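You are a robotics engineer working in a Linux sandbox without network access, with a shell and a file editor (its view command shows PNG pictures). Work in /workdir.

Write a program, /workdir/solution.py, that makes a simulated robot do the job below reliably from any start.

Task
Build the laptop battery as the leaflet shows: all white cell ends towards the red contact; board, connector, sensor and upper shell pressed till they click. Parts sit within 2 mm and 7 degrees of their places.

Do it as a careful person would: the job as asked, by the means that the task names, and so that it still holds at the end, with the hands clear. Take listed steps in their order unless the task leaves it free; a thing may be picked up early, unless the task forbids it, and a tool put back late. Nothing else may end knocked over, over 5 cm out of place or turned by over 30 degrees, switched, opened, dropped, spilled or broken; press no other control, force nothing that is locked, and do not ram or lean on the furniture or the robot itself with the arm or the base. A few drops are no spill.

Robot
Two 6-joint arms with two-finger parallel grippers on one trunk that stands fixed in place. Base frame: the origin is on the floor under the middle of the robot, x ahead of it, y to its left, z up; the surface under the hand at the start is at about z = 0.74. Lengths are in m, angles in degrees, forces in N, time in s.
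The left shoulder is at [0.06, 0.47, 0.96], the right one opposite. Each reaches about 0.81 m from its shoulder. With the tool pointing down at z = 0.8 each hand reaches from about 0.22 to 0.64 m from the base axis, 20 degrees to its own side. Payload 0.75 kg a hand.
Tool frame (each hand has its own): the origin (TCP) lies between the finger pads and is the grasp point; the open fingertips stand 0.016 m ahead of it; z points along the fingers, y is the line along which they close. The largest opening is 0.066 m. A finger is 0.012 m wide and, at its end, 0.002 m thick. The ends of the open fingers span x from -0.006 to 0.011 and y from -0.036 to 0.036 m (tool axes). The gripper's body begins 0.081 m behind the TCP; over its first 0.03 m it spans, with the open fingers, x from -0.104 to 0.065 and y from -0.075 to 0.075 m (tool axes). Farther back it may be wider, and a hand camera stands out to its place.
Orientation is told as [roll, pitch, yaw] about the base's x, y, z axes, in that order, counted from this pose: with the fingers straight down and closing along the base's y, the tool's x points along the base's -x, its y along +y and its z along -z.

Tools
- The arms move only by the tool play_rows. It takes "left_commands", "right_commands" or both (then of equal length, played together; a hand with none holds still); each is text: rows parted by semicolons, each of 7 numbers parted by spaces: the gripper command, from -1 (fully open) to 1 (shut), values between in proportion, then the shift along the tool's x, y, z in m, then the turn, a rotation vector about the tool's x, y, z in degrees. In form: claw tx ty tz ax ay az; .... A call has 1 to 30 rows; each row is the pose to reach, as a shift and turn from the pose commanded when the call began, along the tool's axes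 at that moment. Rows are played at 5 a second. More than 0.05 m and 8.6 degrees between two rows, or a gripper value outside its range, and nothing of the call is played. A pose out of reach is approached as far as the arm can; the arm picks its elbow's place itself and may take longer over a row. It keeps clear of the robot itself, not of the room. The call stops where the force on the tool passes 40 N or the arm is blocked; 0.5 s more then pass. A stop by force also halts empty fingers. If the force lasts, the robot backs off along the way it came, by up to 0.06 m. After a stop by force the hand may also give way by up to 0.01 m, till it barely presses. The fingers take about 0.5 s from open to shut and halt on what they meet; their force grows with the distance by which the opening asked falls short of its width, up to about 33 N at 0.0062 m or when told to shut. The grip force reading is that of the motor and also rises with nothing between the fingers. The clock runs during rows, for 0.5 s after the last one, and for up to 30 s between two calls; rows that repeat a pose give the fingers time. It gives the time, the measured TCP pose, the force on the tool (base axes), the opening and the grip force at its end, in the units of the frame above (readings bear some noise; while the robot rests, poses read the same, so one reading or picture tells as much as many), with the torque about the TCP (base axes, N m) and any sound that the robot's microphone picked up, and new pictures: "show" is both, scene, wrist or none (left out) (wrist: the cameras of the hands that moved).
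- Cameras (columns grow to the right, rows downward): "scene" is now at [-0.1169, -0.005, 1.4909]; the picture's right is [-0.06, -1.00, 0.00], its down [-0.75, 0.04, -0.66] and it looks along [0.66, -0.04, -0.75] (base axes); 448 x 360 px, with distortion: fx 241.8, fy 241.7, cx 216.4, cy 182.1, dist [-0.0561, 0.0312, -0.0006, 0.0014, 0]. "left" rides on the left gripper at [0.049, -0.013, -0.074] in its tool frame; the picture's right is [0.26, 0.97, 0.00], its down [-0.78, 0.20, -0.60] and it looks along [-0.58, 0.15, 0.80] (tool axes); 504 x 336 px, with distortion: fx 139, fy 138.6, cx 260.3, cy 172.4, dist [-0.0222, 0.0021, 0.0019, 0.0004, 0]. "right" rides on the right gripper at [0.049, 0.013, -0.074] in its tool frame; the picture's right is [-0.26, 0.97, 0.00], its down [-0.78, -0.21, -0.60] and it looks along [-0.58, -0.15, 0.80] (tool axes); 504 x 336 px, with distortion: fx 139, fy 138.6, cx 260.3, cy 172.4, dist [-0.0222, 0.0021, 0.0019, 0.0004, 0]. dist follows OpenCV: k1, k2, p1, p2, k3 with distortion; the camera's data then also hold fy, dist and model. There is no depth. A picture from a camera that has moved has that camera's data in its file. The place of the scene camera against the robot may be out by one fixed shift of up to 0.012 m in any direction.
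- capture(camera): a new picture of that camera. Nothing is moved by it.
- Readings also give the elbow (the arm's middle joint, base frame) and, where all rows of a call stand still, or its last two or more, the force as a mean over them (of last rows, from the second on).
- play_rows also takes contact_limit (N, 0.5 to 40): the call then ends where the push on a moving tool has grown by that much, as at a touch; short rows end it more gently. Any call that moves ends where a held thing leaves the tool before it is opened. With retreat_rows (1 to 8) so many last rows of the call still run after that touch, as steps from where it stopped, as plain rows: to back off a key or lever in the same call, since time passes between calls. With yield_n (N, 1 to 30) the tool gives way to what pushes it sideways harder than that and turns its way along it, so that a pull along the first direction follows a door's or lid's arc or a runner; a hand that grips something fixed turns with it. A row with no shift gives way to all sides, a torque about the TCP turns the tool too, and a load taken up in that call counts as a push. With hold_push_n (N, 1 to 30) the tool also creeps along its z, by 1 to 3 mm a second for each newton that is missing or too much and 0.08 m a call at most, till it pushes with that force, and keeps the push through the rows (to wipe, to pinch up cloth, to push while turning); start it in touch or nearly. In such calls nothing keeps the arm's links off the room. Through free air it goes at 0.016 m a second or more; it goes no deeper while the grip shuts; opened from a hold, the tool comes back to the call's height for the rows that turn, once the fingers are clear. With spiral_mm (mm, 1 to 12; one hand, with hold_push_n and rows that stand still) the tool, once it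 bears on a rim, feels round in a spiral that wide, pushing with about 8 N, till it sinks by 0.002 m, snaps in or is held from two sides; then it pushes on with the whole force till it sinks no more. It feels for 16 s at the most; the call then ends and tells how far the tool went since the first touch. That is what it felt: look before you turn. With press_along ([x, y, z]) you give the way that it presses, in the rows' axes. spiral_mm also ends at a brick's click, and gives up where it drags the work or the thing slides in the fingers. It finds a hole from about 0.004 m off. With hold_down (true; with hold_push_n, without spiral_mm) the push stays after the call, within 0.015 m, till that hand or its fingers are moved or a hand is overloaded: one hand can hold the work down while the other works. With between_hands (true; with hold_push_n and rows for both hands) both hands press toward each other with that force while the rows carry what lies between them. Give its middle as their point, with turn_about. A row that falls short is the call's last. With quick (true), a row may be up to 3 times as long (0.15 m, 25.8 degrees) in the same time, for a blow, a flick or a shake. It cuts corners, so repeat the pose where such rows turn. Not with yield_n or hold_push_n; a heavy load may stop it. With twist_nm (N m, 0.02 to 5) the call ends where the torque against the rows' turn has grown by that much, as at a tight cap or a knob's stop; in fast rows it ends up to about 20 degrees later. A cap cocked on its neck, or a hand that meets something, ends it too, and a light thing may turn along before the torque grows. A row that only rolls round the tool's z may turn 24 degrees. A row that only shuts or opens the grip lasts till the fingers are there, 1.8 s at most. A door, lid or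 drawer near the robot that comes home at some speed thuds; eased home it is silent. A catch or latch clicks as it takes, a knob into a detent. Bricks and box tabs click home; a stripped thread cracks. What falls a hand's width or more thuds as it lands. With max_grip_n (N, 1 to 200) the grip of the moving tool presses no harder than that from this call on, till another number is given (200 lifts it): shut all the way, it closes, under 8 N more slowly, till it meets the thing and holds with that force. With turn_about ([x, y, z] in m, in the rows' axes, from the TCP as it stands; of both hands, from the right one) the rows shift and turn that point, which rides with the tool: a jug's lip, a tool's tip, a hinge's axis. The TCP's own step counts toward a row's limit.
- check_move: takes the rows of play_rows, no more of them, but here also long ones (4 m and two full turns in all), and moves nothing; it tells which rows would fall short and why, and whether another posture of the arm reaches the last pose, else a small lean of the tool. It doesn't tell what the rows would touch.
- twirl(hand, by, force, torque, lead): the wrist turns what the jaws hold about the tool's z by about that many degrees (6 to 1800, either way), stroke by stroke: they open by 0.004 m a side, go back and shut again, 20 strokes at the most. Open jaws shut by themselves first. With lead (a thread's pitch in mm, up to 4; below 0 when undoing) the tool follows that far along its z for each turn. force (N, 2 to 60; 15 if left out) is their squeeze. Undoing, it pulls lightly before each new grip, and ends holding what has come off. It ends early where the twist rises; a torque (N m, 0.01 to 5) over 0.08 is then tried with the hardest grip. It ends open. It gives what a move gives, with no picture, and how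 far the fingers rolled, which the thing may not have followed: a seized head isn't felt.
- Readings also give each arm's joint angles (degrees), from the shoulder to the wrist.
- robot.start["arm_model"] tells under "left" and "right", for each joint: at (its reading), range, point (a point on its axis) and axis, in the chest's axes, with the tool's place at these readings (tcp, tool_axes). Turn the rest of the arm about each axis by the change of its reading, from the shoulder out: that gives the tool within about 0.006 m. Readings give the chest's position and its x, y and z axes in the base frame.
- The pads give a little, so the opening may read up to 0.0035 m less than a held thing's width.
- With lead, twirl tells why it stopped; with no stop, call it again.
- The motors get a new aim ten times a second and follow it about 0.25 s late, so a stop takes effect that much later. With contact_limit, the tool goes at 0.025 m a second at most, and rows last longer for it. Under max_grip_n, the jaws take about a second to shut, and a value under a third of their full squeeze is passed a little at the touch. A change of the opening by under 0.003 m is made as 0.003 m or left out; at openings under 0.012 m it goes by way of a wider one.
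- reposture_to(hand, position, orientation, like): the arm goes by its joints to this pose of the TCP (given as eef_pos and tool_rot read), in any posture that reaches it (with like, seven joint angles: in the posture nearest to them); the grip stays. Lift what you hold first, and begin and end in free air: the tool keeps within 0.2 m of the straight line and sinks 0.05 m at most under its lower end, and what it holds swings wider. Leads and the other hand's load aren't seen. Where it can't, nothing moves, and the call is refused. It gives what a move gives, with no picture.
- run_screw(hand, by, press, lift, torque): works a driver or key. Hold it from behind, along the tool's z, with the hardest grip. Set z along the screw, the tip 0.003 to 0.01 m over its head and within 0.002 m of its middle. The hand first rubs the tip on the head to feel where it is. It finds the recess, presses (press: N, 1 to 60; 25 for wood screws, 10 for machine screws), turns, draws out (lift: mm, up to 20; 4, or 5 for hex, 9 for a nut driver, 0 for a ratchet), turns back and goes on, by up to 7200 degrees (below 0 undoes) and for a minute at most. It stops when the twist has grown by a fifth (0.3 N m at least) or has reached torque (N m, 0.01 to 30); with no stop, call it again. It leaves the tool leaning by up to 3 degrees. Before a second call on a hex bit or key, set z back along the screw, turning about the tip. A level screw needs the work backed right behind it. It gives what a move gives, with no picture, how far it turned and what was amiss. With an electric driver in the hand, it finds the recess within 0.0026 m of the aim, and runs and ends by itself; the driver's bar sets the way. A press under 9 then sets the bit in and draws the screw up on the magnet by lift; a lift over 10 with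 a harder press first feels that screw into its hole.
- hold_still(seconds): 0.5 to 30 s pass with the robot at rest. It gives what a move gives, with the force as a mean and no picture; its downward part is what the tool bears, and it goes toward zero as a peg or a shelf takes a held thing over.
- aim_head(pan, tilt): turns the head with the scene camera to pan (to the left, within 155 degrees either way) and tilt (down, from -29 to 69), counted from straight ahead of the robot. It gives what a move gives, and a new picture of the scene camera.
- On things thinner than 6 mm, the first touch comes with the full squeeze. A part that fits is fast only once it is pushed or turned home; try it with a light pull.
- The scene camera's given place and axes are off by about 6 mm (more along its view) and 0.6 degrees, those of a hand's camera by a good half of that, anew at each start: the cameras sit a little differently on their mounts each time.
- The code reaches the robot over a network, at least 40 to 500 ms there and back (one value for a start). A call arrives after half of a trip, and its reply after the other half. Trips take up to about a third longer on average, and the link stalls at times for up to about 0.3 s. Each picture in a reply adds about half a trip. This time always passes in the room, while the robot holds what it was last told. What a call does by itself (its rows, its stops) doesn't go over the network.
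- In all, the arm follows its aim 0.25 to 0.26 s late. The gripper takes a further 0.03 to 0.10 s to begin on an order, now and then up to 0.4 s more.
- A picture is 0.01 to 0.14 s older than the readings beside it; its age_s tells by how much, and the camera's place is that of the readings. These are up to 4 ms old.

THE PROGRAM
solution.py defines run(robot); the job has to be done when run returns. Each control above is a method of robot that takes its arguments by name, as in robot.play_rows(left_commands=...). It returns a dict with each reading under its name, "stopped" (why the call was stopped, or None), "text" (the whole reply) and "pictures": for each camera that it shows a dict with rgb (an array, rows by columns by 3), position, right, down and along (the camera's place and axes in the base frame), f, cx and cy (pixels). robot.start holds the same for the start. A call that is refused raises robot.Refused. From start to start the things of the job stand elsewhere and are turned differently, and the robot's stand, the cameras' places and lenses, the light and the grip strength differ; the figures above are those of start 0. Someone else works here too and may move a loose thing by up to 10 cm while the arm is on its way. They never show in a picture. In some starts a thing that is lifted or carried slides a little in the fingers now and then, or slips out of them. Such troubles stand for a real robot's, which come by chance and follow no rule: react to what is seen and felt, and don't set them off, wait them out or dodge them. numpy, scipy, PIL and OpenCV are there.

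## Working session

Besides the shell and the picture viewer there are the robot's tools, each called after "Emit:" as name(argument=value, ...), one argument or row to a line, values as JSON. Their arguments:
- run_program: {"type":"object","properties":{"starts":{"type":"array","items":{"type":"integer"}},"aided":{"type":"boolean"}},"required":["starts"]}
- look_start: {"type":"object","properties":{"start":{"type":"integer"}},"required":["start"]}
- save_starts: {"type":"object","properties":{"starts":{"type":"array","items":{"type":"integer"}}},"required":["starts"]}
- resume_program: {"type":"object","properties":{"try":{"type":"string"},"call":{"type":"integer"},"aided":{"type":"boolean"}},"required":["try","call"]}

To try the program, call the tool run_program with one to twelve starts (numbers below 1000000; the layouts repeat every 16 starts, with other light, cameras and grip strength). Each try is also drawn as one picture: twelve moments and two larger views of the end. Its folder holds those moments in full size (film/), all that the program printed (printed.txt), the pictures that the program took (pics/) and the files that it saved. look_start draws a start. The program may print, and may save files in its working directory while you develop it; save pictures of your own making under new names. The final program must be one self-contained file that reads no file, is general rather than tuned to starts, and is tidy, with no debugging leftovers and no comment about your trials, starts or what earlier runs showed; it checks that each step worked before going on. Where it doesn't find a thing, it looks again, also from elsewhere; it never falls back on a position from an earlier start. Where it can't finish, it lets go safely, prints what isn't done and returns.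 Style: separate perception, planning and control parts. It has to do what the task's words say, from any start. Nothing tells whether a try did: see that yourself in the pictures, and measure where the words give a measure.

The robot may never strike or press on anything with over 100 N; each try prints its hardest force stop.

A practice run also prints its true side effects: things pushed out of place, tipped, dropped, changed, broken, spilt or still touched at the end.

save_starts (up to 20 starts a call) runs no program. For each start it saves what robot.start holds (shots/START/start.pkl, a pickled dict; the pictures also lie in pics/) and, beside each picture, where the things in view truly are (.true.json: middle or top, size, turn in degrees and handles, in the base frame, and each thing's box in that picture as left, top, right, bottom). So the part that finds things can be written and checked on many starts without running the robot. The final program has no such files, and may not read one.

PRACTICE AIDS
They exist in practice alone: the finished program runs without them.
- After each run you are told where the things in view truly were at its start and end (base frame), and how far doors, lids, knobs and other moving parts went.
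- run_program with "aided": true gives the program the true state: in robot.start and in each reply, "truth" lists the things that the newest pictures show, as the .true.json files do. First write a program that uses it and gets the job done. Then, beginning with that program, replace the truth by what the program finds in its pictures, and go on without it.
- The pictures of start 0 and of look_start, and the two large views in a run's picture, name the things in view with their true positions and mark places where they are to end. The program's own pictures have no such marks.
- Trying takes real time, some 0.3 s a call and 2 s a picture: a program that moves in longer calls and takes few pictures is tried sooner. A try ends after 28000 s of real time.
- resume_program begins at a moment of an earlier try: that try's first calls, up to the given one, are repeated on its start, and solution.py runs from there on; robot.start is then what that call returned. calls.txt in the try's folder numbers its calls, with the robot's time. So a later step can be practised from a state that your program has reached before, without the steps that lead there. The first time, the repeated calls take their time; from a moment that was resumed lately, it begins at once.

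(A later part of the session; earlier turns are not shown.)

```bash
cd /workdir; grep -H "TRIAL\|LID\|FLIPPED" runs/032_start*/log.txt | cut -c1-200; cat dev/x_flip.py
```

```text
runs/032_start186/log.txt:[61 201] TRIAL off 5.1 down 0 left [0.0 71.3 -1.5] [0.0 -0.2 -1.0]
runs/032_start186/log.txt:[64 204]    LID at goal [600.0 95.0 747.0] yaw -77.0 tilt 0 tip [589.8 167.4 755.0] gap 65.2 F 12
runs/032_start186/log.txt:[67 207]    LID back [600.0 95.0 747.0] yaw -77.0 tilt 0 tip [590.3 173.6 796.1] gap 65.0 F 21
runs/032_start188/log.txt:[35 142] TRIAL off 7.9 down 0 right [0.0 -35.7 -1.5] [0.0 0.3 -0.9]
runs/032_start188/log.txt:[41 151]    LID at goal [581.0 -25.0 747.0] yaw -100.0 tilt 0 tip [581.5 -61.2 756.1] gap 65.1 F 18
runs/032_start188/log.txt:[44 155]    LID back [581.0 -26.0 747.0] yaw -100.0 tilt 0 tip [579.4 -74.0 796.8] gap 65.1 F 25
runs/032_start188/log.txt:[46 161] TRIAL off -6.6 down 0 right [0.0 -71.3 -1.5] [0.0 0.2 -1.0]
runs/032_start188/log.txt:[51 167]    LID at goal [585.0 -24.0 753.0] yaw -100.0 tilt 13 tip [568.0 -96.2 754.2] gap 65.1 F 19
runs/032_start188/log.txt:[54 171]    LID back [584.0 -25.0 747.0] yaw -99.0 tilt 0 tip [566.1 -103.8 793.5] gap 65.1 F 25
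runs/032_start188/log.txt:[57 183] TRIAL off -5.6 down 0 right [0.0 -59.4 -1.5] [0.0 0.3 -0.9]
runs/032_start188/log.txt:[65 193]    LID at goal [583.0 -24.0 747.0] yaw -100.0 tilt 0 tip [569.1 -83.8 744.5] gap 65.1 F 27
runs/032_start188/log.txt:[67 196]    LID shut [581.0 -23.0 748.0] yaw -101.0 tilt 0 tip [569.0 -83.8 745.0] gap 55.0 F 5
runs/032_start188/log.txt:[70 200]    LID back [581.0 -23.0 747.0] yaw -101.0 tilt 0 tip [567.5 -96.7 782.5] gap 62.8 F 22
runs/032_start189/log.txt:[42 136] TRIAL off -6.6 down 0 right [0.0 -47.6 -1.5] [0.0 0.3 -0.9]
runs/032_start189/log.txt:[48 142]    LID at goal [559.0 -26.0 747.0] yaw -91.0 tilt 0 tip [555.0 -76.2 744.5] gap 65.0 F 23
runs/032_start189/log.txt:[50 144]    LID shut [558.0 -24.0 747.0] yaw -92.0 tilt 0 tip [555.3 -75.4 745.0] gap 55.2 F 23
runs/032_start189/log.txt:[53 147]    LID back [558.0 -24.0 747.0] yaw -92.0 tilt 0 tip [555.1 -87.0 786.2] gap 63.3 F 26
runs/032_start189/log.txt:[64 163] TRIAL off -7.0 down 0 right [0.0 -47.6 -1.5] [0.0 0.3 -0.9]
runs/032_start189/log.txt:[69 169]    LID at goal [559.0 -24.0 747.0] yaw -92.0 tilt 0 tip [549.9 -68.9 754.2] gap 63.0 F 14
runs/032_start189/log.txt:[72 172]    LID back [557.0 -25.0 747.0] yaw -92.0 tilt 0 tip [549.5 -83.3 792.0] gap 63.3 F 23
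runs/032_start189/log.txt:[82 183] TRIAL off -7.0 down 0 right [0.0 -35.7 -1.5] [0.0 0.3 -0.9]
runs/032_start189/log.txt:[88 189]    LID at goal [563.0 -21.0 752.0] yaw -92.0 tilt 10 tip [556.2 -61.6 754.2] gap 63.1 F 20
runs/032_start189/log.txt:[91 192]    LID back [562.0 -21.0 747.0] yaw -92.0 tilt 0 tip [556.8 -76.1 791.6] gap 63.3 F 25
runs/032_start192/log.txt:[34 141] TRIAL off -5.9 down 0 right [0.0 -83.2 -1.5] [0.0 0.3 -0.9]
runs/032_start192/log.txt:[40 148]    LID at goal [587.0 -57.0 754.0] yaw -84.0 tilt 16 tip [591.5 -143.9 754.2] gap 65.2 F 17
runs/032_start192/log.txt:[43 153]    LID back [587.0 -57.0 747.0] yaw -84.0 tilt 0 tip [592.5 -158.8 789.9] gap 65.0 F 24
runs/032_start192/log.txt:[47 167] TRIAL off 5.2 down 0 right [0.0 -95.1 -1.5] [0.0 0.3 -0.9]
runs/032_start192/log.txt:[50 171]    LID at goal [588.0 -56.0 747.0] yaw -84.0 tilt 0 tip [603.2 -154.7 745.6] gap 65.0 F 12
runs/032_start192/log.txt:[52 174]    LID shut [591.0 -56.0 748.0] yaw -83.0 tilt 0 tip [604.0 -154.6 745.8] gap 55.4 F 22
runs/032_start192/log.txt:[55 178]    LID back [591.0 -56.0 747.0] yaw -83.0 tilt 0 tip [605.3 -167.5 781.2] gap 63.4 F 17
runs/032_start193/log.txt:[34 137] TRIAL off 5.6 down 0 left [0.0 47.6 -1.5] [0.0 -0.3 -0.9]
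runs/032_start193/log.txt:[37 141]    LID at goal [571.0 46.0 747.0] yaw -94.0 tilt 0 tip [579.2 92.4 758.6] gap 65.0 F 15
runs/032_start193/log.txt:[40 145]    LID back [571.0 46.0 747.0] yaw -94.0 tilt 0 tip [579.7 108.0 793.6] gap 65.0 F 18
runs/032_start193/log.txt:[42 150] TRIAL off 7.1 down 0 left [0.0 59.4 -1.5] [0.0 -0.3 -0.9]
runs/032_start193/log.txt:[48 156]    LID at goal [571.0 46.0 747.0] yaw -94.0 tilt 0 tip [589.5 102.2 771.5] gap 65.0 F 17
runs/032_start193/log.txt:[51 160]    LID back [571.0 46.0 747.0] yaw -94.0 tilt 0 tip [589.3 118.4 812.2] gap 65.0 F 27
runs/032_start193/log.txt:[53 165] TRIAL off -5.7 down 0 left [0.0 71.3 -1.5] [0.0 -0.3 -0.9]
runs/032_start193/log.txt:[60 172]    LID at goal [571.0 46.0 747.0] yaw -93.0 tilt 0 tip [570.9 117.4 747.6] gap 65.0 F 12
runs/032_start193/log.txt:[63 176]    LID shut [569.0 45.0 747.0] yaw -92.0 tilt 0 tip [571.5 116.6 749.2] gap 55.1 F 18
runs/032_start193/log.txt:[66 180]    LID back [569.0 45.0 747.0] yaw -91.0 tilt 0 tip [568.7 130.1 784.5] gap 62.9 F 22
runs/032_start196/log.txt:[34 126] TRIAL off 5.2 down 0 left [0.0 0.0 -1.5] [0.0 0.0 -1.0]
runs/032_start196/log.txt:[41 134]    LID at goal [296.0 150.0 747.0] yaw 78.0 tilt 0 tip [291.4 150.3 746.2] gap 65.0 F 3
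runs/032_start196/log.txt:[43 135]    LID shut [291.0 151.0 747.0] yaw 78.0 tilt 0 tip [291.3 150.7 746.0] gap 54.8 F 4
runs/032_start196/log.txt:[46 139]    LID back [291.0 151.0 747.0] yaw 78.0 tilt 0 tip [290.3 151.6 787.1] gap 62.9 F 7
runs/032_start196/log.txt:[48 142] TRIAL off 5.0 down 0 left [0.0 0.0 -1.5] [0.0 0.0 -1.0]
runs/032_start196/log.txt:[52 147]    LID at goal [311.0 146.0 768.0] yaw 78.0 tilt 91 tip [287.3 151.2 745.0] gap 65.5 F 3
runs/032_start196/log.txt:[54 149]    LID shut [283.0 152.0 769.0] yaw 78.0 tilt 98 tip [286.8 151.8 744.6] gap 3.5 F 8
runs/032_start196/log.txt:[57 152]    LID back [279.0 153.0 774.0] yaw 78.0 tilt 105 tip [286.0 151.1 784.3] gap 11.6 F 7
runs/032_start196/log.txt:[57 152] FLIPPED
runs/032_start197/log.txt:[35 135] TRIAL off -5.7 down 0 left [0.0 59.4 -1.5] [0.0 -0.3 -0.9]
runs/032_start197/log.txt:[38 139]    LID at goal [558.0 -4.0 747.0] yaw -74.0 tilt 0 tip [538.4 52.5 745.5] gap 65.0 F 21
runs/032_start197/log.txt:[40 141]    LID shut [555.0 -6.0 748.0] yaw -73.0 tilt 0 tip [538.4 51.7 745.8] gap 54.9 F 4
runs/032_start197/log.txt:[43 145]    LID back [555.0 -6.0 747.0] yaw -73.0 tilt 0 tip [533.9 64.8 782.4] gap 62.9 F 24
runs/032_start197/log.txt:[45 150] TRIAL off -7.6 down 0 left [0.0 59.4 -1.5] [0.0 -0.3 -0.9]
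runs/032_start197/log.txt:[48 153]    LID at goal [553.0 -8.0 747.0] yaw -72.0 tilt 0 tip [532.8 49.2 745.5] gap 62.9 F 19
runs/032_start197/log.txt:[50 156]    LID shut [553.0 -9.0 747.0] yaw -72.0 tilt 0 tip [534.0 48.0 745.5] gap 55.1 F 4
runs/032_start197/log.txt:[53 159]    LID back [553.0 -9.0 747.0] yaw -72.0 tilt 0 tip [529.3 60.7 782.4] gap 62.9 F 21
runs/032_start197/log.txt:[55 163] TRIAL off 5.2 down 0 left [0.0 59.4 -1.5] [0.0 -0.3 -0.9]
runs/032_start197/log.txt:[58 166]    LID at goal [558.0 -14.0 747.0] yaw -72.0 tilt 0 tip [543.0 48.1 755.9] gap 63.2 F 22
runs/032_start197/log.txt:[61 170]    LID back [556.0 -12.0 747.0] yaw -72.0 tilt 0 tip [537.7 61.5 793.1] gap 65.8 F 23
runs/032_start211/log.txt:[44 148] TRIAL off -5.1 down 0 left [0.0 83.2 -1.5] [0.0 -0.3 -0.9]
runs/032_start211/log.txt:[48 152]    LID at goal [589.0 51.0 747.0] yaw -93.0 tilt 0 tip [588.8 136.8 745.2] gap 65.1 F 20
runs/032_start211/log.txt:[50 154]    LID shut [586.0 51.0 747.0] yaw -92.0 tilt 0 tip [589.0 136.6 744.9] gap 55.2 F 10
runs/032_start211/log.txt:[53 157]    LID back [586.0 51.0 747.0] yaw -92.0 tilt 0 tip [588.5 148.3 782.4] gap 63.0 F 23
runs/032_start211/log.txt:[64 170] TRIAL off -8.0 down 0 left [0.0 83.2 -1.5] [0.0 -0.3 -0.9]
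runs/032_start211/log.txt:[70 177]    LID at goal [592.0 47.0 747.0] yaw -92.0 tilt 0 tip [586.1 134.1 755.9] gap 65.1 F 20
runs/032_start211/log.txt:[73 180]    LID back [593.0 47.0 747.0] yaw -92.0 tilt 0 tip [587.5 148.2 792.8] gap 66.0 F 20
runs/032_start226/log.txt:[34 131] TRIAL off 8.0 down 0 right [0.0 -23.8 -1.5] [0.0 0.2 -1.0]
runs/032_start226/log.txt:[40 139]    LID at goal [539.0 -66.0 747.0] yaw -86.0 tilt 0 tip [549.4 -88.8 754.6] gap 65.4 F 22
runs/032_start226/log.txt:[43 142]    LID back [539.0 -66.0 747.0] yaw -86.0 tilt 0 tip [549.4 -94.6 792.4] gap 65.0 F 23
runs/032_start226/log.txt:[45 146] TRIAL off -7.5 down 0 right [0.0 -23.8 -1.5] [0.0 0.2 -1.0]
runs/032_start226/log.txt:[49 151]    LID at goal [536.0 -66.0 747.0] yaw -86.0 tilt 0 tip [533.8 -89.4 744.6] gap 65.0 F 19
runs/032_start226/log.txt:[51 153]    LID shut [534.0 -65.0 747.0] yaw -87.0 tilt 0 tip [535.1 -88.7 744.8] gap 54.9 F 21
runs/032_start226/log.txt:[54 158]    LID back [534.0 -65.0 747.0] yaw -87.0 tilt 0 tip [535.0 -94.6 782.3] gap 62.8 F 24
runs/032_start226/log.txt:[56 162] TRIAL off 7.5 down 0 right [0.0 -23.8 -1.5] [0.0 0.2 -1.0]
runs/032_start226/log.txt:[59 166]    LID at goal [536.0 -63.0 747.0] yaw -87.0 tilt 0 tip [545.6 -87.6 755.1] gap 63.3 F 22
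runs/032_start226/log.txt:[62 169]    LID back [536.0 -63.0 747.0] yaw -87.0 tilt 0 tip [546.9 -94.4 797.6] gap 62.8 F 28
runs/032_start258/log.txt:[34 126] TRIAL off 5.6 down 0 right [0.0 -23.8 -1.5] [0.0 0.2 -1.0]
runs/032_start258/log.txt:[40 133]    LID at goal [537.0 -60.0 747.0] yaw -85.0 tilt 0 tip [543.4 -84.2 746.8] gap 65.1 F 23
runs/032_start258/log.txt:[43 136]    LID shut [541.0 -59.0 749.0] yaw -84.0 tilt 0 tip [543.7 -84.4 749.2] gap 55.0 F 9
runs/032_start258/log.txt:[46 140]    LID back [542.0 -60.0 747.0] yaw -84.0 tilt 0 tip [544.0 -92.9 784.2] gap 63.0 F 19
runs/032_start258/log.txt:[48 143] TRIAL off 7.2 down 0 right [0.0 -23.8 -1.5] [0.0 0.2 -1.0]
runs/032_start258/log.txt:[52 148]    LID at goal [542.0 -60.0 747.0] yaw -84.0 tilt 0 tip [557.0 -80.9 763.8] gap 63.0 F 21
runs/032_start258/log.txt:[55 151]    LID back [542.0 -60.0 747.0] yaw -84.0 tilt 0 tip [556.1 -90.3 802.4] gap 63.0 F 27
runs/032_start258/log.txt:[57 154] TRIAL off -7.2 down 0 right [0.0 -35.7 -1.5] [0.0 0.2 -1.0]
runs/032_start258/log.txt:[62 160]    LID at goal [538.0 -60.0 747.0] yaw -85.0 tilt 0 tip [538.0 -95.9 744.4] gap 63.0 F 20
runs/032_start258/log.txt:[64 162]    LID shut [536.0 -59.0 747.0] yaw -86.0 tilt 0 tip [538.5 -95.4 744.5] gap 55.2 F 19
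runs/032_start258/log.txt:[67 166]    LID back [536.0 -60.0 747.0] yaw -86.0 tilt 0 tip [538.5 -102.4 783.6] gap 63.2 F 25

STEP_LIMIT=450
def lid_truth(arm,tag):
    v=arm.run([],0,show=True) if 0 else arm.robot.capture(camera=arm.side)
    ts=[t for t in truth_of(v) if t['name']==LID.name]; B=TR['job'].bench; F=true_frame(B); out=None
    if ts:
        t=ts[0]; c=apply(F,np.array(t['centre'])*1000); out=t['tilt']
        note('   LID',tag,c,'yaw',t['yaw'],'tilt',t['tilt'],'tip',(arm.tool@TIP)[:3,3],'gap %.1f F %.0f'%(arm.gap,arm.force))
    return out
def trial(job,lid,off,down):
    H,P,rig=job.hands,job.planner,job.rig
    cost,series=P.holds(lid,LID.places[0])
    if series is None: return H.pull_nearer(lid)
    g=series[0]; arm=g.arm; rig.make_way(arm)
    if not H.come_to(lid,g): return
    goal=shift(0,0,-down)@lid.lying@shift(off,0,0)@g.tool
    note('TRIAL off',off,'down',down,arm.side,(g.tool@TIP)[:3,3],g.tool[:3,2])
    lid.shaky=True
    try:
        arm.settle(drawn_back(goal,11),1.0); arm.move(goal,5,free=False)
        if arm.miss(goal)[2]>-4.5: arm.settle(goal,2.5,tries=2,free=False)
        miss=arm.miss(goal); note('miss',miss); lid_truth(arm,'at goal')
        if np.linalg.norm(miss)<4.5:
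            if miss[2]<-.8: arm.relax()
            arm.grip(0,5); lid_truth(arm,'shut')
    except Trouble as t: note('TROUBLE',t)
    with contextlib.suppress(Trouble):
        arm.grip(min(arm.gap + 8, OPEN) if arm.gap > SHUT and arm.opening == 0 else arm.opening)
        arm.move(drawn_back(arm.tool, 40), 8, free=False); return lid_truth(arm,'back')
def flip_it(job,lid):
    H,P=job.hands,job.planner; G=GRASPS[LID]
    for _ in range(12):
        try:
            if not lid.holder:
                best=None
                for arm in job.rig.arms:
                    costs=P.pick_costs(arm,lid)[0]
                    for k in P.cheapest(costs+np.where(abs(G.tools[:,1,2])<.3,9,0))[:3]:
                        if best is None or costs[k]<best[0]: best=costs[k],Grasp(arm,G.tools[k],56.)
                if best is None: H.pull_nearer(lid)
                else: home=lid.lying; H.pick(lid,best[1])
            elif inv(lid.in_hand)[2,2]<0:
                held=Grasp(lid.holder,inv(lid.in_hand),56.); cost,tools=G.passing(held.tool,56.)
                for k in P.cheapest(np.where(G.tools[:,2,2]>0,cost+G.costs,np.inf)):
                    take=Grasp(held.arm.other,tools[k],56.,True)
                    if P.meeting(lid,held,take) is not None: H.hand_over(lid,held,take); break
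                else: note('NO MEETING'); H.set_down(lid)
            else:
                arm=lid.holder; spots=np.array([home@turn(Y,180)@turn(Z,a) for a in (0,180)])
                cs=P.stand_cost(arm,spots@inv(lid.in_hand),65.5,lid,0.)
                if np.isfinite(cs).any(): P.stopover=lambda *a:(0,spots[cs.argmin()])
                try: H.set_down(lid)
                finally: P.__dict__.pop('stopover',None)
                return True
        except Trouble as t:
            note('TROUBLE',t); job.recover()
            if lid not in job.bench.parts or 'no room' in str(t): return
def dev_start(job):
    def work():
        job.rig.get_ready(); B=job.bench; TR['t_step']=TR['t']; place=LID.places[0]; flipped=False
        rng=np.random.default_rng(int(abs(job.rig.robot.start['left_eef_pos'][0])*1e4))
        for n in range(3):
            try:
                if not B.of_kind(LID): job.rig.search(LID,0)
                if not B.of_kind(LID) or B.of_kind(LID)[0].upturned: flipped=True; break
                tilt=trial(job,B.of_kind(LID)[0],round(rng.choice((-1,1))*rng.uniform(5,8),1),0)
                if tilt and tilt>100: note('FLIPPED'); flipped=True; break
            except Trouble as t: note('TROUBLE',t); job.recover()
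        if not flipped:
            if not B.of_kind(LID): job.rig.search(LID,0)
            lid=B.of_kind(LID)[0]; note('=== FLIP IT'); TR['t_step']=TR['t']; note('flipped',flip_it(job,lid))
            if lid in B.parts and not lid.holder:
                lid.lying=lid.lying@turn(Y,180) if lid.upturned else lid.lying
                lid.doubt()
        job.take_steps(job.steps[-1:])
    job.work=work
```

```bash
cd /workdir; cat src/i_fit.py
```

```text
# ======================================================================================
# Control: putting parts into the lower shell
# ======================================================================================

class Fitter(Handler):
    """The joints are too soft and sticky to hit a slot exactly. So one corner of a part goes in
    first, with room to spare, and is then pushed against the slot's end, which guides the rest."""

    SPARE = 2.5
    AIMS = (0, 0), (0, 1), (0.6, 0), (-0.6, 1.5), (0, 3), (1.2, 1), (-1.2, 1), (0, -1), (0.6, 2.5), (-0.6, 0)

    def check(self, part, view, carried=False):
        """See how the hand stands to the shell, and the part to the hand."""
        self.bench.register(view)
        self.watch(part, view, self.SLIPPED * (1 if carried else part.kind.plain))

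    def snapped(self, part):
        return part.kind.catch > 0 and self.rig.ear.clicked

    def stays(self, part, entry):
        """Whether a part is better left in the lower shell after trouble than lifted out again."""
        if part.dropped:
            return part.kind.catch > 0 and distance(part.pose, entry.seat)[0] < 20
        return self.snapped(part) or entry.sunk(part.pose)

    def put_in(self, part, place):
        kind = part.kind
        self.rig.make_way(part.holder)
        _, spin, entry = self.planner.entry(part, place)
        part.reframe(spin)
        try:
            if not (self.fold_on if kind is LID else self.lead_in)(part, entry):
                return
        except Trouble:
            if not (part.holder and self.stays(part, entry)):
                raise
        part.place = place if self.snapped(part) else None
        view = self.let_go(part)
        if kind is not LID:
            part.lying = self.bench.seat(place) @ shift(0, 0, 1 + kind.catch / 2)
        if kind is CONNECTOR and not self.snapped(part):
            part.doubt()
        self.review(part, place, view)

    def carry(self, part, tool, slip):
        """Bring a part over the shell, and tell whether it is still held as it was."""
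        planned = part.in_hand
        self.check(part, self.rig.travel(part.holder, tool, show=True), True)
        return np.less(distance(planned, part.in_hand), (slip, 8)).all()

    def lead_in(self, part, entry):
        """Bring a part into its slot and, if it is held near its middle, press it home.
        False if that has to be planned anew."""
        arm, kind = part.holder, part.kind

        def tool(*where, **how):
            return entry.pose(*where, **how) @ inv(part.in_hand)

        if not self.carry(part, tool(kind.mouth + 20, 1, self.SPARE), 3):
            return False
        part.twins, part.evidence = part.twins[:1], part.evidence[:1]
        for count, (across, back) in enumerate(self.AIMS):
            if kind is CONNECTOR or kind is SENSOR and not count:
                self.feel_height(part, entry, tool, count > 0)
            if self.lead_toe(part, entry, tool, across, self.SPARE + back) and self.lower_heel(part, entry, tool):
                arm.bear(entry.last @ inv(part.in_hand), 0.4 * entry.ahead, 3)
                note("level", entry.state(part.pose))  #dev
                if kind is CELL or self.work_down(part, entry, tool):
                    break
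            if self.snapped(part) or not self.draw_out(part, RIM - FLOOR + 2.5 - min(entry.state(part.pose)[:2])):
                break
            if count + 1 == len(self.AIMS) or arm.calibration.margin(tool(0)) < 4 and count:
                self.planner.tried.append(tool(entry.deep, 1, 1.5))
                raise Trouble("the %s does not find its slot" % kind.name)
        for room in 3.5, 5.0:
            if kind.catch and not self.snapped(part) and abs(part.grip) < 20:
                self.grip_anew(part, entry, room)
                self.press(part, arm, -self.bench.shell[:3, 0])
        return True

    def grip_anew(self, part, entry, room):
        """Shift the fingers on a part that stands in its slot, so that they press on its middle and stay
        clear of the rim as it goes home."""
        arm, tips = part.holder, apply(entry.seat @ inv(part.in_hand), finger_cloud(part.width))
        rise, along = max(TABLE_Z + RIM + room - tips[:, 2].min(), 0), 0 if part.kind is BOARD else -part.grip
        note("rise %.1f along %.1f" % (rise, along))  #dev
        if rise < 1 and abs(along) < 3.5:
            return
        arm.relax()
        part.released()
        goal = shift(rise * Z + along * entry.seat[:3, 1]) @ arm.tool
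        for _ in range(3):
            arm.grip(part.width + 5)
            arm.move(goal, 4)
            arm.settle(goal, (1.5, 1.5, 0.9))
            arm.grip(0, 5)
            note("regripped gap %.1f" % arm.gap, arm.miss(goal))  #dev
            if arm.gap > 0.45 * part.width:
                return part.grasped(arm, part.width)
            goal = shift(-Z) @ goal
        raise Trouble("the fingers have not got the %s" % part.kind.name)

    def feel_height(self, part, entry, tool, firmly):
        """Stand a part on the wall beside its slot, clear of the contacts: that tells how far out the hand's
        height is. Pushed firmly, a part that has turned in the fingers comes level again."""
        arm, wall = part.holder, RIM - FLOOR
        beside = dict(across=-4.2, back=3.0 * entry.end * (1 if part.kind is CONNECTOR else -1))
        self.check(part, arm.move(tool(wall + 6, **beside), 4, show=True))
        arm.settle(tool(wall + 3.5, **beside), 0.9)
        arm.move(tool(wall - 5, **beside), 2.5, free=False)
        for force in (5, 8) if firmly else ():
            arm.bear(tool(wall, **beside), -force * Z)
            note("levelling", force, entry.state(part.pose))  #dev
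        error = np.mean(entry.state(part.pose)[:2]) - wall
        note("felt", entry.state(part.pose), "error %.1f" % error)  #dev
        arm.relax()
        arm.move(shift(0, 0, 4) @ arm.tool, 2, free=False)
        if abs(error) < 3.8:
            entry.seat = shift(error * Z) @ entry.seat

    def lead_toe(self, part, entry, tool, across, back):
        """Dip the toe, and tell whether it has gone into the slot."""
        arm, top = part.holder, max(part.kind.mouth, RIM - FLOOR)
        self.check(part, arm.move(tool(top + 5, 1, back, across), 4, show=True))
        tolerance = 1.2 - 0.6 * np.abs(entry.aside)
        arm.settle(tool(top + 3, 1, back, across), tolerance, part.in_hand @ entry.toe)
        note("hover", entry.state(part.pose))  #dev
        arm.move(tool(entry.deep - 0.4, 1, back, across), 2.5, free=False)
        note("dip", entry.state(part.pose), "wanted %.1f" % entry.deep)  #dev
        return entry.state(part.pose).toe < (entry.deep + top) / 2

    def lower_heel(self, part, entry, tool):
        """Push the toe against the slot's end and let the heel down, if need be swinging it from side to side;
        tell whether it may have gone in. It has not if the toe rides out over that end.
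        A tall part is pushed less, or it would turn in the fingers."""
        arm, kind = part.holder, part.kind
        ease, ends = min(1, 9 / kind.half[2]), []
        for force, swings in (0.8, [0]), (1.6, [0, 1, -1]), (2.6, [0, 2, -2]):
            arm.bear(tool(entry.deep - 0.4, 1), ease * force * (entry.ahead - 0.7 * Z), 3)
            state = entry.state(part.pose)
            note("slide", state)  #dev
            if state.back < -4 or entry.strayed(part.pose):
                return False
            ends.append(min(state.back, 0))
            for swing in swings if state.back < 1.2 or force > 2.5 else ():
                yaw = entry.end * np.degrees(swing / 2 / kind.half[1])
                arm.bear(tool(entry.low, entry.slant, 0, swing / 2, yaw),
                         ease * force * (entry.ahead - Z) + 0.3 * swing * entry.aside)
                note("heel", entry.state(part.pose))  #dev
                if kind is not CELL and entry.state(part.pose).back < ends[0] - 2.6:
                    return False
                if entry.state(part.pose).heel < kind.mouth - 1.2:
                    return True
        return kind.catch > 0 and not entry.strayed(part.pose)

    def work_down(self, part, entry, tool):
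        """Rock a part under a light push till it is down, and tell whether it is."""
        arm, kind, height = part.holder, part.kind, np.inf
        enough = (kind.catch + kind.mouth) / 2 if kind.catch else 3.2
        for amount in 0, 1, 1.8, 2.5:
            for along, across in ((1, 1), (-1, -1), (1, -1), (-1, 1)) if amount else ():
                push = amount * (0.5 * along * entry.ahead + 0.3 * across * entry.aside)
                arm.bear(tool(0, yaw=along * across * amount * 15 / kind.half[1]), push - 2.5 * Z, rest=0)
            self.check(part, arm.bear(tool(0), -2.5 * Z, show=True))
            note("down", entry.state(part.pose))  #dev
            before, height = height, max(entry.state(part.pose)[:2])
            if height < kind.catch + 1.2 or before - 0.4 < height < enough or self.snapped(part):
                break
        return height < enough and not entry.strayed(part.pose)

    def press(self, part, arm, inward):
        """Press down harder and harder till a part clicks. A slight slant keeps the shell from tipping."""
        start, most = arm.tool, 8 if not part.kind.catch else 18 if part.holder and part.kind is CONNECTOR else 26
        for force in range(6, most + 1, 2):
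            arm.bear(start, force * (0.08 * inward - Z), 1)
            note("press", force, "reads %.0f" % arm.force, -arm.miss(start))  #dev
            if self.snapped(part) or arm.force > 33 or np.linalg.norm(arm.miss(start)) > 7:
                break

    def review(self, part, place, view):
        """See whether a part that has been let go sits in its place. A click is proof of that."""
        bench, spread = self.bench, part.kind.plain * np.array([1, 1, 3, 3, 3, 1.5])
        bench.register(view)
        if self.snapped(part):
            return bench.seat_part(part, place)
        if part.kind is LID:
            part.lying = bench.seat(place) @ shift(0, 0, 2)
            seen = bench.locate(part, self.rig.look_at_shell(), self.ROUGH)
        else:
            seen = bench.locate(part, [view], spread)
        for goal in () if seen else self.planner.closer_sights(view.arm, part.lying[:3, 3]):
            view = self.rig.travel(view.arm, goal, show=True)
            bench.register(view)
            seen = seen or bench.locate(part, [view], 2 * spread)
        offset = bench.offset(part, place)
        note("review", part.kind.name, offset.ravel(), seen)  #dev
        if not seen:
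            bench.lose(part)
            raise Trouble("the %s is not in its place" % part.kind.name)
        if not part.kind.catch and max(np.abs(offset[:, :2]).max(), offset[:, 2].max()) < 3:
            bench.seat_part(part, place)

    def is_started(self, part, place):
        """Whether a loose part is in its slot, but not home, and pressing on it may help."""
        offset = self.bench.offset(part, place)
        inside = np.abs(offset[:, :2]).max() < 2.5 and offset[:, 2].max() < part.kind.mouth - 1.0
        return inside and part.presses < 3 and not part.upturned

    def press_home(self, part, place):
        """Press on the higher half of a part that is in its slot."""
        bench, heights = self.bench, self.bench.offset(part, place)[:, 2]
        part.presses += 1
        reach = min(0.5 * part.kind.half[1], 25 * part.presses)
        view = self.press_on(part, reach * np.clip(heights[1] - heights[0], -1, 1))
        part.lying = shift((bench.seat(place)[2, 3] - part.lying[2, 3]) / 2 * Z) @ part.lying
        self.review(part, place, view)

    def press_on(self, part, along):
        """Press with the fingertips on top of a part, that far from its middle, and give a picture of it."""
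        bench, across = self.bench, heading(part.lying[:3, 1]) - 90

        def point():
            return apply(part.lying, along * Y) + part.kind.half[2] * Z

        cost, arm, tool = self.planner.touch(part, [point() + 3 * Z], (across, across + 180))
        if np.isinf(cost):
            raise Trouble("the %s cannot be pressed" % part.kind.name)
        self.rig.make_way(arm)
        tool, arm.opening = shift(-point() - 3 * Z) @ tool, 36
        view = self.rig.travel(arm, drawn_back(shift(point()) @ tool, 25), show=True)
        bench.register(view)
        bench.locate(part, [view], self.NEAR / 2)
        arm.opening = 0
        self.touch(arm, shift(point()) @ tool)
        self.press(part, arm, -bench.shell[:3, 0])
        return self.lift_off(arm)

    def fold_on(self, lid, entry):
        """Hook a front corner of the upper shell over the lip, draw it up to the lip, and fold it down.
        It is pressed at once only if it is held near its middle. False if that has to be planned anew."""
        arm, seat, end, central = lid.holder, entry.seat, 1 if lid.grip > 0 else -1, abs(lid.grip) < 62
        corners = LID.half * [(-1, end, -1), (-1, -end, -1), (1, end, -1), (1, -end, -1)]
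        inward = seat[:3, 0] - end * seat[:3, 1]

        def tool(height, out=(0, 0), tilt=0.0, roll=0.0):
            tipped = about(shift(corners[0]), [0, 0, 0, -end * tilt, -roll, 0])
            return seat @ shift(-out[0], end * out[1], height) @ tipped @ inv(lid.in_hand)

        def state():
            return apply(inv(seat) @ lid.pose, corners) - corners

        if not self.carry(lid, tool(26, (65, 0)), 5):
            return False
        arm.move(tool(22), 15)
        arm.settle(tool(20, (0, 0), 0.7, 4), 1.0)
        arm.move(tool(6, (0.5, 0.5), 0.7, 4), 4)
        for count, out in enumerate([(1, 1), (1, 1), (2, 2), (0.3, 2), (2, 0.3)]):
            if count:
                arm.relax()
            arm.move(tool(4.5, out, 0.7, 4), 3, free=False)
            arm.settle(tool(4, out, 0.7, 4), 0.8)
            note("lid hover", state().ravel())  #dev
            arm.bear(tool(-1, out, 0.7, 4), -1.0 * Z, 3)
            note("lid corner", state().ravel())  #dev
            arm.bear(tool(0, (0, 0), 0.7, 4), 1.5 * inward - 1.5 * Z, 3)
            note("lid drawn", state().ravel())  #dev
            arm.bear(tool(0, (0, 0), 0, 4), 1.5 * inward - 2 * Z, 2)
            note("lid edge", state().ravel())  #dev
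            arm.bear(tool(0), 1.0 * inward - 3 * Z, 4)
            note("lid folded", state().ravel())  #dev
            self.check(lid, arm.bear(tool(0), -4 * Z, show=True))
            note("lid seen", state().ravel())  #dev
            level = state()[:, 2].max() < 5.5
            if central:
                self.press(lid, arm, 0 * X)
            note("lid pressed", state().ravel())  #dev
            if self.snapped(lid) or level and (count > 1 or not central):
                break
        return True
```

```bash
cd /workdir; cat src/j_job.py; sed -n '/STEP 13/,$p' runs/032_start211/log.txt | cut -c1-200 | tail -60
```

```text
# ======================================================================================
# The job
# ======================================================================================

class Job:
    """Takes the steps of the leaflet in their order, each till its part is seen in place."""

    MOVES, SEARCHES, DEAR = 40, 7, 12.0

    def __init__(self, robot):
        self.rig = Rig(robot)
        self.bench, self.planner, self.hands = self.rig.bench, self.rig.planner, Fitter(self.rig)
        self.steps = [(kind, place) for kind in KINDS for place in kind.places]

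    def done(self, place):
        return any(part.place is place for part in self.bench.parts)

    def loose(self, kind):
        return [part for part in self.bench.parts if part.kind is kind and part.place is None]

    def fill(self, kind, place):
        searches = pulls = 0
        self.rig.ear.clicked = False
        for _ in range(self.MOVES):
            trace_move(self)  #dev
            try:
                parts = self.loose(kind)
                held = [part for part in parts if part.holder]
                started = [part for part in parts if not part.holder and self.hands.is_started(part, place)]
                if not parts:
                    if searches == self.SEARCHES:
                        return
                    searches += 1
                    self.rig.search(kind, searches - 1)
                elif started:
                    self.hands.press_home(started[0], place)
                else:
                    near = [part for part in parts if np.abs(self.bench.offset(part, place)).max() < 40]
                    plans = [(*self.planner.holds(part, place), part) for part in held or near or parts]
                    cost, series, part = min(plans, key=lambda plan: plan[0])
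                    note("plan", kind.name, "%.1f" % cost, series and [(g.arm.side, g.in_air) for g in series], part.pose[:3, 3])  #dev
                    if not held and (series is None or self.awkward(part, cost, pulls)):
                        pulls += 1
                        self.hands.pull_nearer(part)
                    else:
                        self.advance(part, place, series)
            except Trouble as trouble:
                note("TROUBLE", trouble)  #dev
                self.recover()
            if self.done(place):
                return

    def awkward(self, part, cost, pulls):
        """Whether a part is better shifted before it is picked up. A cell rolls, so that comes late for it."""
        if self.bench.in_shell(part):
            return False
        missed = part.tries > 3 and pulls < 6 and part.kind not in CONTACTS
        dear = cost > self.DEAR and pulls < 3 and self.planner.least_pick_cost(part) > 1
        return missed and dear if part.kind is CELL else missed or dear

    def advance(self, part, place, series):
        if not part.holder:
            self.hands.pick(part, series[0])
        elif series is None:
            self.hands.set_down(part)
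        elif len(series) == 1:
            self.hands.put_in(part, place)
        elif series[1].in_air:
            self.hands.hand_over(part, *series[:2])
        else:
            self.hands.set_down(part, series[1])

    def recover(self):
        """After trouble: notice what has been dropped, and get the hands clear of things, empty ones first."""
        for part in [part for part in self.bench.parts if part.holder and part.dropped]:
            self.bench.lose(part)
        held = [part for part in self.bench.parts if part.holder]
        for arm in self.rig.arms:
            if all(part.holder is not arm for part in held) and distance(arm.tool, self.rig.parked(arm))[0] > 40:
                with contextlib.suppress(Trouble):
                    arm.grip(min(arm.gap + 8, OPEN) if arm.gap > SHUT and arm.opening == 0 else arm.opening)
                    arm.move(drawn_back(arm.tool, 40), 8, free=False)
        for part in held:
            with contextlib.suppress(Trouble):
                self.hands.lift(part)

    def mend(self):
        """If a catch has been heard to let go, press again on the parts that have one, the nearest first."""
        ear, parts = self.rig.ear, [part for part in self.bench.parts if part.kind.catch and part.place is not None]
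        spots = [(part, along) for part in parts for along in ((0, -30, 30) if part.kind is BOARD else (0,))]
        spots.sort(key=lambda spot: np.linalg.norm(apply(spot[0].lying, spot[1] * Y) - ear.popped_at))
        for part, along in spots:
            if ear.caught < len(parts):
                note("MEND", part.kind.name, along)  #dev
                ear.clicked = False
                try:
                    self.hands.press_on(part, along)
                except Trouble:
                    self.recover()
                self.bench.seat_part(part, part.place)
        ear.caught = len(parts)

    def work(self):
        """Before the upper shell hides them, it is seen that all the parts are still in their places."""
        self.rig.get_ready()
        for _ in range(3):
            self.take_steps(self.steps[:-1])
            if self.rig.inspect():
                return self.take_steps(self.steps[-1:])
        raise Trouble("the parts do not stay in their places")

    def take_steps(self, steps):
        for kind, place in steps:
            if not self.done(place):
                trace_step(self, kind, place)  #dev
                self.fill(kind, place)
                if not self.done(place):
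                    raise Trouble("the %s could not be fitted" % kind.name)
                self.mend()

    def clear_away(self):
        """Set down what is still held, and take the hands away."""
        for _ in range(3):
            try:
                for part in [part for part in self.bench.parts if part.holder]:
                    self.hands.set_down(part)
                for arm in self.rig.arms:
                    self.rig.park(arm)
                return
            except Trouble:
                self.recover()


def run(robot):
    job = Job(robot)
    trace_start(job)  #dev
    try:
        job.work()
    except Exception as trouble:
        trace_error()  #dev
        print("Stopped: %s." % trouble)
    job.clear_away()
    left = [kind.name for kind, place in job.steps if not job.done(place)]
    print("Not done: %s." % ", ".join(left) if left else "The battery is built.")
    trace_end()  #dev
[107 252] at the grasp right [-0.3 1.0 0.5]
[108 254] gap 54.9 of 56.0
[112 262]  fit 44 held upper battery shell agr 0.46 len 970 [-0.3 0.1 0.1 -0.0 0.1 -0.0] share 0.60 [0.0]
[112 262]    truth held err [-0.1 0.7 1.3] tool [1.4 -0.3 0.2] start off 1.7 tilt 110 
[112 262] plan upper battery shell 4.1 (right,False) [415.9 -22.3 915.3]
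[114 270]  fit 45 shell right agr 0.49 len 1640 [-0.5 -0.9 0.2 0.8 -1.1 0.9]
[114 270]  fit 46 held upper battery shell agr 0.53 len 967 [-0.1 0.0 0.1 0.3 -0.1 -0.2] share 0.59 [0.0]
[114 270]    truth held err [0.6 0.7 -0.2] tool [-0.4 -0.6 0.6] start off 0.9 tilt 1 
[120 278] lid hover [-1.2 -0.6 4.3 -2.2 -0.6 6.7 -1.4 -0.4 8.1 -2.3 -0.4 10.5]
[121 279] lid corner [-0.8 -0.6 0.2 -0.2 -0.6 3.8 -0.9 -0.8 4.2 -0.3 -0.8 7.9]
[122 281] lid drawn [0.4 0.8 0.3 1.7 0.8 3.1 0.3 0.4 4.2 1.5 0.4 7.0]
[123 282] lid edge [0.2 0.8 0.6 1.6 0.8 2.1 0.1 0.5 4.4 1.5 0.5 5.9]
[124 284] lid folded [0.7 -0.2 0.8 0.7 -0.2 0.9 0.7 -0.2 1.2 0.7 -0.2 1.3]
[125 285]  fit 47 shell right agr 0.49 len 233 [0.1 0.9 0.4 0.2 -0.1 0.6]
[125 285]  fit 48 held upper battery shell agr 0.58 len 965 [-0.2 0.1 0.1 0.4 -0.3 -0.3] share 0.37 [0.0]
[125 285]    truth held err [0.0 0.6 0.6] tool [-0.8 -0.0 -0.1] start off 0.4 tilt 0 
[125 285] lid seen [0.5 -0.5 -0.1 -0.2 -0.5 1.4 0.5 -0.3 0.8 -0.3 -0.3 2.2]
[126 287] press 6 reads 14 [-0.3 -0.4 0.1]
[127 288] press 8 reads 12 [-0.4 -0.6 -0.0]
[128 289] press 10 reads 13 [-0.4 -1.1 -0.6]
[129 290] press 12 reads 18 [-0.5 -1.2 -0.6]
[130 291] press 14 reads 20 [-0.7 -1.6 -1.1]
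[131 292] press 16 reads 20 [-0.7 -2.1 -1.5]
[132 293] press 18 reads 21 [-0.8 -5.5 -6.0]
[132 293] lid pressed [3.8 -7.6 -3.1 -7.9 -8.2 -14.4 3.6 -4.5 0.5 -8.1 -5.1 -10.8]
[135 297] lid hover [-0.2 -1.1 4.0 -0.9 -1.1 6.4 -0.4 -1.0 7.7 -1.0 -1.0 10.0]
[136 298] lid corner [-1.3 -1.9 -1.5 -2.3 -2.0 2.1 -1.4 -1.8 2.4 -2.4 -1.8 6.1]
[137 300] lid drawn [2.4 -0.3 -0.8 3.9 -0.4 2.3 2.2 -0.8 3.4 3.7 -0.8 6.5]
[138 301] lid edge [2.9 -2.3 -1.2 6.1 -2.3 -0.9 2.7 -3.1 2.9 5.9 -3.1 3.2]
[139 302] lid folded [3.4 -2.7 0.9 3.7 -2.7 0.6 3.4 -2.7 1.4 3.7 -2.7 1.2]
[140 304]  fit 49 shell right agr 0.70 len 141 [0.5 0.8 0.2 0.2 -0.2 0.6]
[140 304]  fit 50 held upper battery shell agr 0.34 len 1137 [-4.0 -0.2 -2.2 2.2 2.0 3.4] share 0.42 [0.0]
[140 304]    truth held err [0.8 -2.8 -4.1] tool [4.8 -0.7 1.4] start off 8.6 tilt 3 
[140 304] lid seen [-1.8 -0.2 5.8 11.5 -0.8 -3.6 -1.9 -3.5 6.3 11.4 -4.1 -3.1]
[141 306] press 6 reads 10 [-1.5 -1.4 -1.4]
[142 307] press 8 reads 13 [-1.9 -1.6 -1.8]
[143 308] press 10 reads 17 [-2.1 -2.1 -2.2]
[144 309] press 12 reads 19 [-2.1 -2.2 -2.4]
[145 310] press 14 reads 17 [-3.0 -2.6 -4.9]
[146 311] press 16 reads 20 [-3.0 -2.7 -4.9]
[147 312] press 18 reads 26 [-2.9 -3.2 -5.5]
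[147 312] lid pressed [-1.0 -4.9 2.6 1.5 -5.9 -18.0 -1.1 -5.2 5.9 1.4 -6.2 -14.6]
[153 318] lid hover [-1.3 -3.4 4.9 -2.5 -3.4 7.4 -1.4 -3.1 8.8 -2.6 -3.1 11.3]
[154 320] lid corner [-1.5 -2.0 -0.6 -3.1 -2.1 2.9 -1.6 -1.7 3.7 -3.2 -1.7 7.2]
[155 321] lid drawn [-0.8 -1.2 -1.4 1.8 -1.3 1.0 -0.9 -1.9 2.4 1.6 -1.9 4.8]
[156 323] lid edge [-0.8 0.3 -0.6 2.8 0.3 -1.2 -0.9 -0.6 2.8 2.7 -0.6 2.3]
[157 324] lid folded [-0.2 0.5 1.0 1.0 0.5 0.1 -0.2 0.2 1.4 1.0 0.2 0.6]
[158 326]  fit 51 shell right agr 0.52 len 334 [1.2 0.3 0.7 -0.5 -0.5 0.1]
[158 326]  fit 52 held upper battery shell agr 0.59 len 1000 [-4.9 -0.3 0.4 -1.4 -2.2 0.5] share 0.43 [0.0]
[158 326]    truth held err [0.2 -0.3 -1.4] tool [1.2 -0.2 0.9] start off 7.0 tilt 2 
[158 326] lid seen [0.3 2.2 0.2 -6.1 2.0 6.6 0.3 3.8 -0.5 -6.1 3.7 6.0]
[159 327] press 6 reads 13 [-1.5 -0.7 -0.3]
[160 328] press 8 reads 17 [-2.2 -1.6 -0.4]
[161 329] press 10 reads 15 [-2.2 -2.7 -0.7]
[162 330] press 12 reads 17 [-2.3 -2.9 -0.9]
[163 331] SOUND ['heard: snap']
[163 331] press 14 reads 18 [-2.4 -3.7 -2.1]
[163 331] lid pressed [0.9 -2.6 0.0 -14.9 -3.2 -4.1 0.8 1.4 2.0 -15.1 0.8 -2.1]
[167 338]  fit 53 shell right agr 0.49 len 698 [0.0 -0.6 0.2 -0.5 0.4 0.5]
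[168 342] real 611 cpu 52
```

```bash
cd /workdir; ls runs/032_start211 runs/032_start211/film; cat runs/032_start211/printed.txt | tail -20 | cut -c1-600; ls runs | tail -15
```

```text
runs/032_start211:
calls.pkl
calls.txt
cases.pkl
film
film.png
fit
log.txt
pics
printed.txt
solution.py
st

runs/032_start211/film:
00_0s.png
01_14s.png
02_36s.png
03_65s.png
04_86s.png
05_133s.png
06_149s.png
07_175s.png
08_213s.png
09_252s.png
10_297s.png
11_342s.png
Not done: minus contact, bridge contact, bridge contact, plus contact, control board, connector, heat sensor, battery cell, battery cell, battery cell, battery cell, battery cell, battery cell.
031_start196
031_start197
031_start211
031_start226
031_start235
032_start186
032_start188
032_start189
032_start192
032_start193
032_start196
032_start197
032_start211
032_start226
032_start258
```

View /workdir/runs/032_start211/film.png

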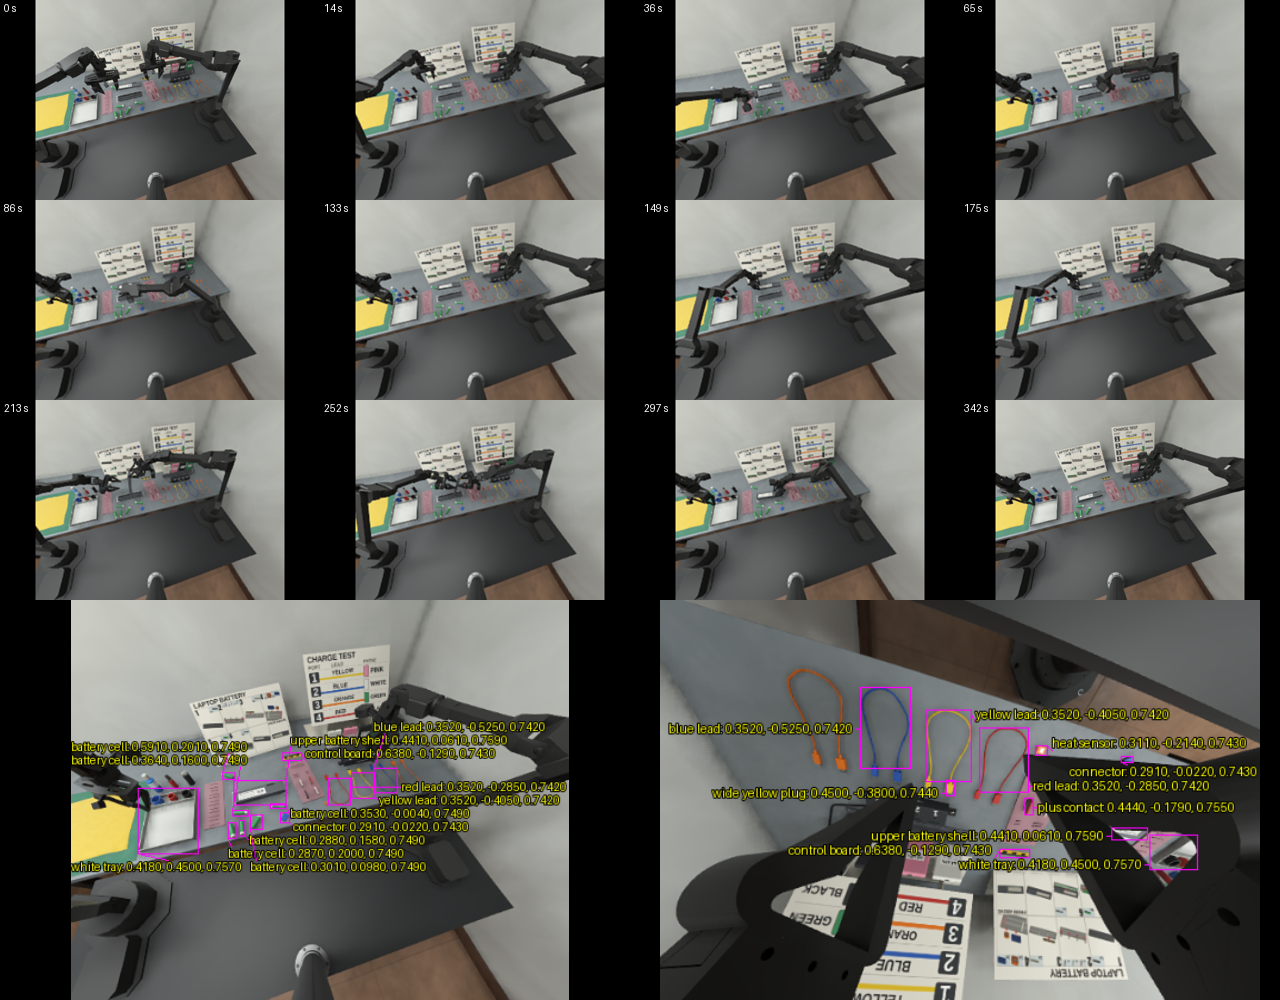

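```bash
cd /workdir; ls runs/032_start211/pics | tail -8; cat dev/sheet.py | head -30; grep -n "SOUND" runs/032_start211/log.txt; grep -n "class Ear" -A32 src/g_arm.py
```

```text
151_right.json
151_right.png
167_right.json
167_right.png
186_right.json
186_right.png
196_right.json
196_right.png
# sheet.py RUN a b [cols]: the program's own pictures a..b, turned
import sys,glob,os,cv2,numpy as np
run=sys.argv[1]; ids=sys.argv[2]
if '-' in ids: a,b=map(int,ids.split('-')); want=lambda n:a<=n<=b
else: s=set(map(int,ids.split(','))); want=lambda n:n in s
cols=int(sys.argv[3]) if len(sys.argv)>3 else 4; W=1400//cols; H=W*2//3; ims=[]
for f in sorted(glob.glob(glob.glob('/workdir/runs/%s*'%run)[0]+'/pics/*.png'),key=lambda f:int(os.path.basename(f).split('_')[0])):
    n=int(os.path.basename(f).split('_')[0])
    if want(n):
        im=cv2.imread(f); im=im if 'scene' in f else im[::-1,::-1]
        im=((cv2.resize(im,(W,H),interpolation=cv2.INTER_AREA if W<504 else cv2.INTER_CUBIC)/255.)**.7*255).astype(np.uint8)
        cv2.putText(im,os.path.basename(f)[:-4],(3,13),0,.45,(0,255,255),1); ims.append(im)
while len(ims)%cols: ims.append(ims[0]*0)
cv2.imwrite('/workdir/v/a.png',np.vstack([np.hstack(ims[i:i+cols]) for i in range(0,len(ims),cols)])); print(len(ims))
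175:[163 331] SOUND ['heard: snap']
9:class Ear:
10-    """A catch snaps as it takes and pops as it lets go. Counts those that hold."""
11-
12-    def __init__(self):
13-        self.caught, self.clicked, self.popped_at = 0, False, np.zeros(3)
14-
15-    def hear(self, text, spot):
16-        for sound in re.findall("snap|click|pop", " ".join(re.findall("heard.*", text))):
17-            self.clicked = sound != "pop"
18-            self.caught += 1 if self.clicked else -1
19-            self.popped_at = self.popped_at if self.clicked else spot
20-
21-
22-class Arm:
23-    """Moves one arm so that its tool truly gets where it is wanted, and takes its pictures."""
24-
25-    def __init__(self, robot, side, ear):
26-        self.robot, self.ear, self.side, self.sign = robot, ear, side, 1 if side == "left" else -1
27-        shoulder = np.add(robot.start["chest position"], robot.start["arm_model"][side]["point"][1])
28-        self.chain = Chain(1000 * shoulder)
29-        self.calibration, self.lag = Calibration(self.chain), Lag()
30-        self.way, self.opening, self.command = np.zeros(6), OPEN, None
31-        self.gain, self.mishaps, self.other = 1.0, [], None
32-        self.read(robot.start)
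33-        self.mount = inv(self.told) @ View(robot.start["pictures"][side]).told
34-
35-    def read(self, reply):
36-        turned = Rotation.from_euler("xyz", reply[self.side + "_tool_rot"], degrees=True).as_matrix()
37-        self.told = pose(turned, 1000 * np.array(reply[self.side + "_eef_pos"])) @ DOWN
38-        self.q = self.chain.inverse(self.told)
39-        self.gap = 1000 * reply[self.side + "_finger_gap"]
40-        self.force = np.linalg.norm(reply[self.side + "_wrist_force"])
41-        self.calibration.move_to(self.q)
```

```bash
cd /workdir; ls runs/032_start211/pics | grep png | tr '\n' ' '; python3 dev/sheet.py 032_start211 130-200 3; tail -12 runs/032_start211/calls.txt | cut -c1-200
```

```text
000_left.png 000_right.png 000_scene.png 006_scene.png 007_left.png 008_left.png 009_left.png 011_left.png 014_left.png 015_left.png 017_left.png 020_left.png 021_left.png 025_right.png 026_right.png 028_right.png 029_right.png 032_right.png 033_right.png 036_right.png 038_right.png 039_right.png 043_right.png 054_left.png 058_left.png 063_left.png 065_left.png 069_left.png 076_left.png 081_left.png 088_left.png 091_left.png 093_right.png 095_right.png 103_right.png 105_right.png 108_left.png 109_left.png 120_left.png 121_left.png 122_left.png 126_right.png 127_right.png 136_right.png 139_right.png 151_right.png 167_right.png 186_right.png 196_right.png 6
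156 324.2 s play_rows
157 325.7 s play_rows
158 327.4 s play_rows
159 328.4 s play_rows
160 329.4 s play_rows
161 330.4 s play_rows
162 331.4 s play_rows
163 332.5 s play_rows
164 334.8 s play_rows
165 336.4 s play_rows
166 338.0 s play_rows
167 342.0 s play_rows
```

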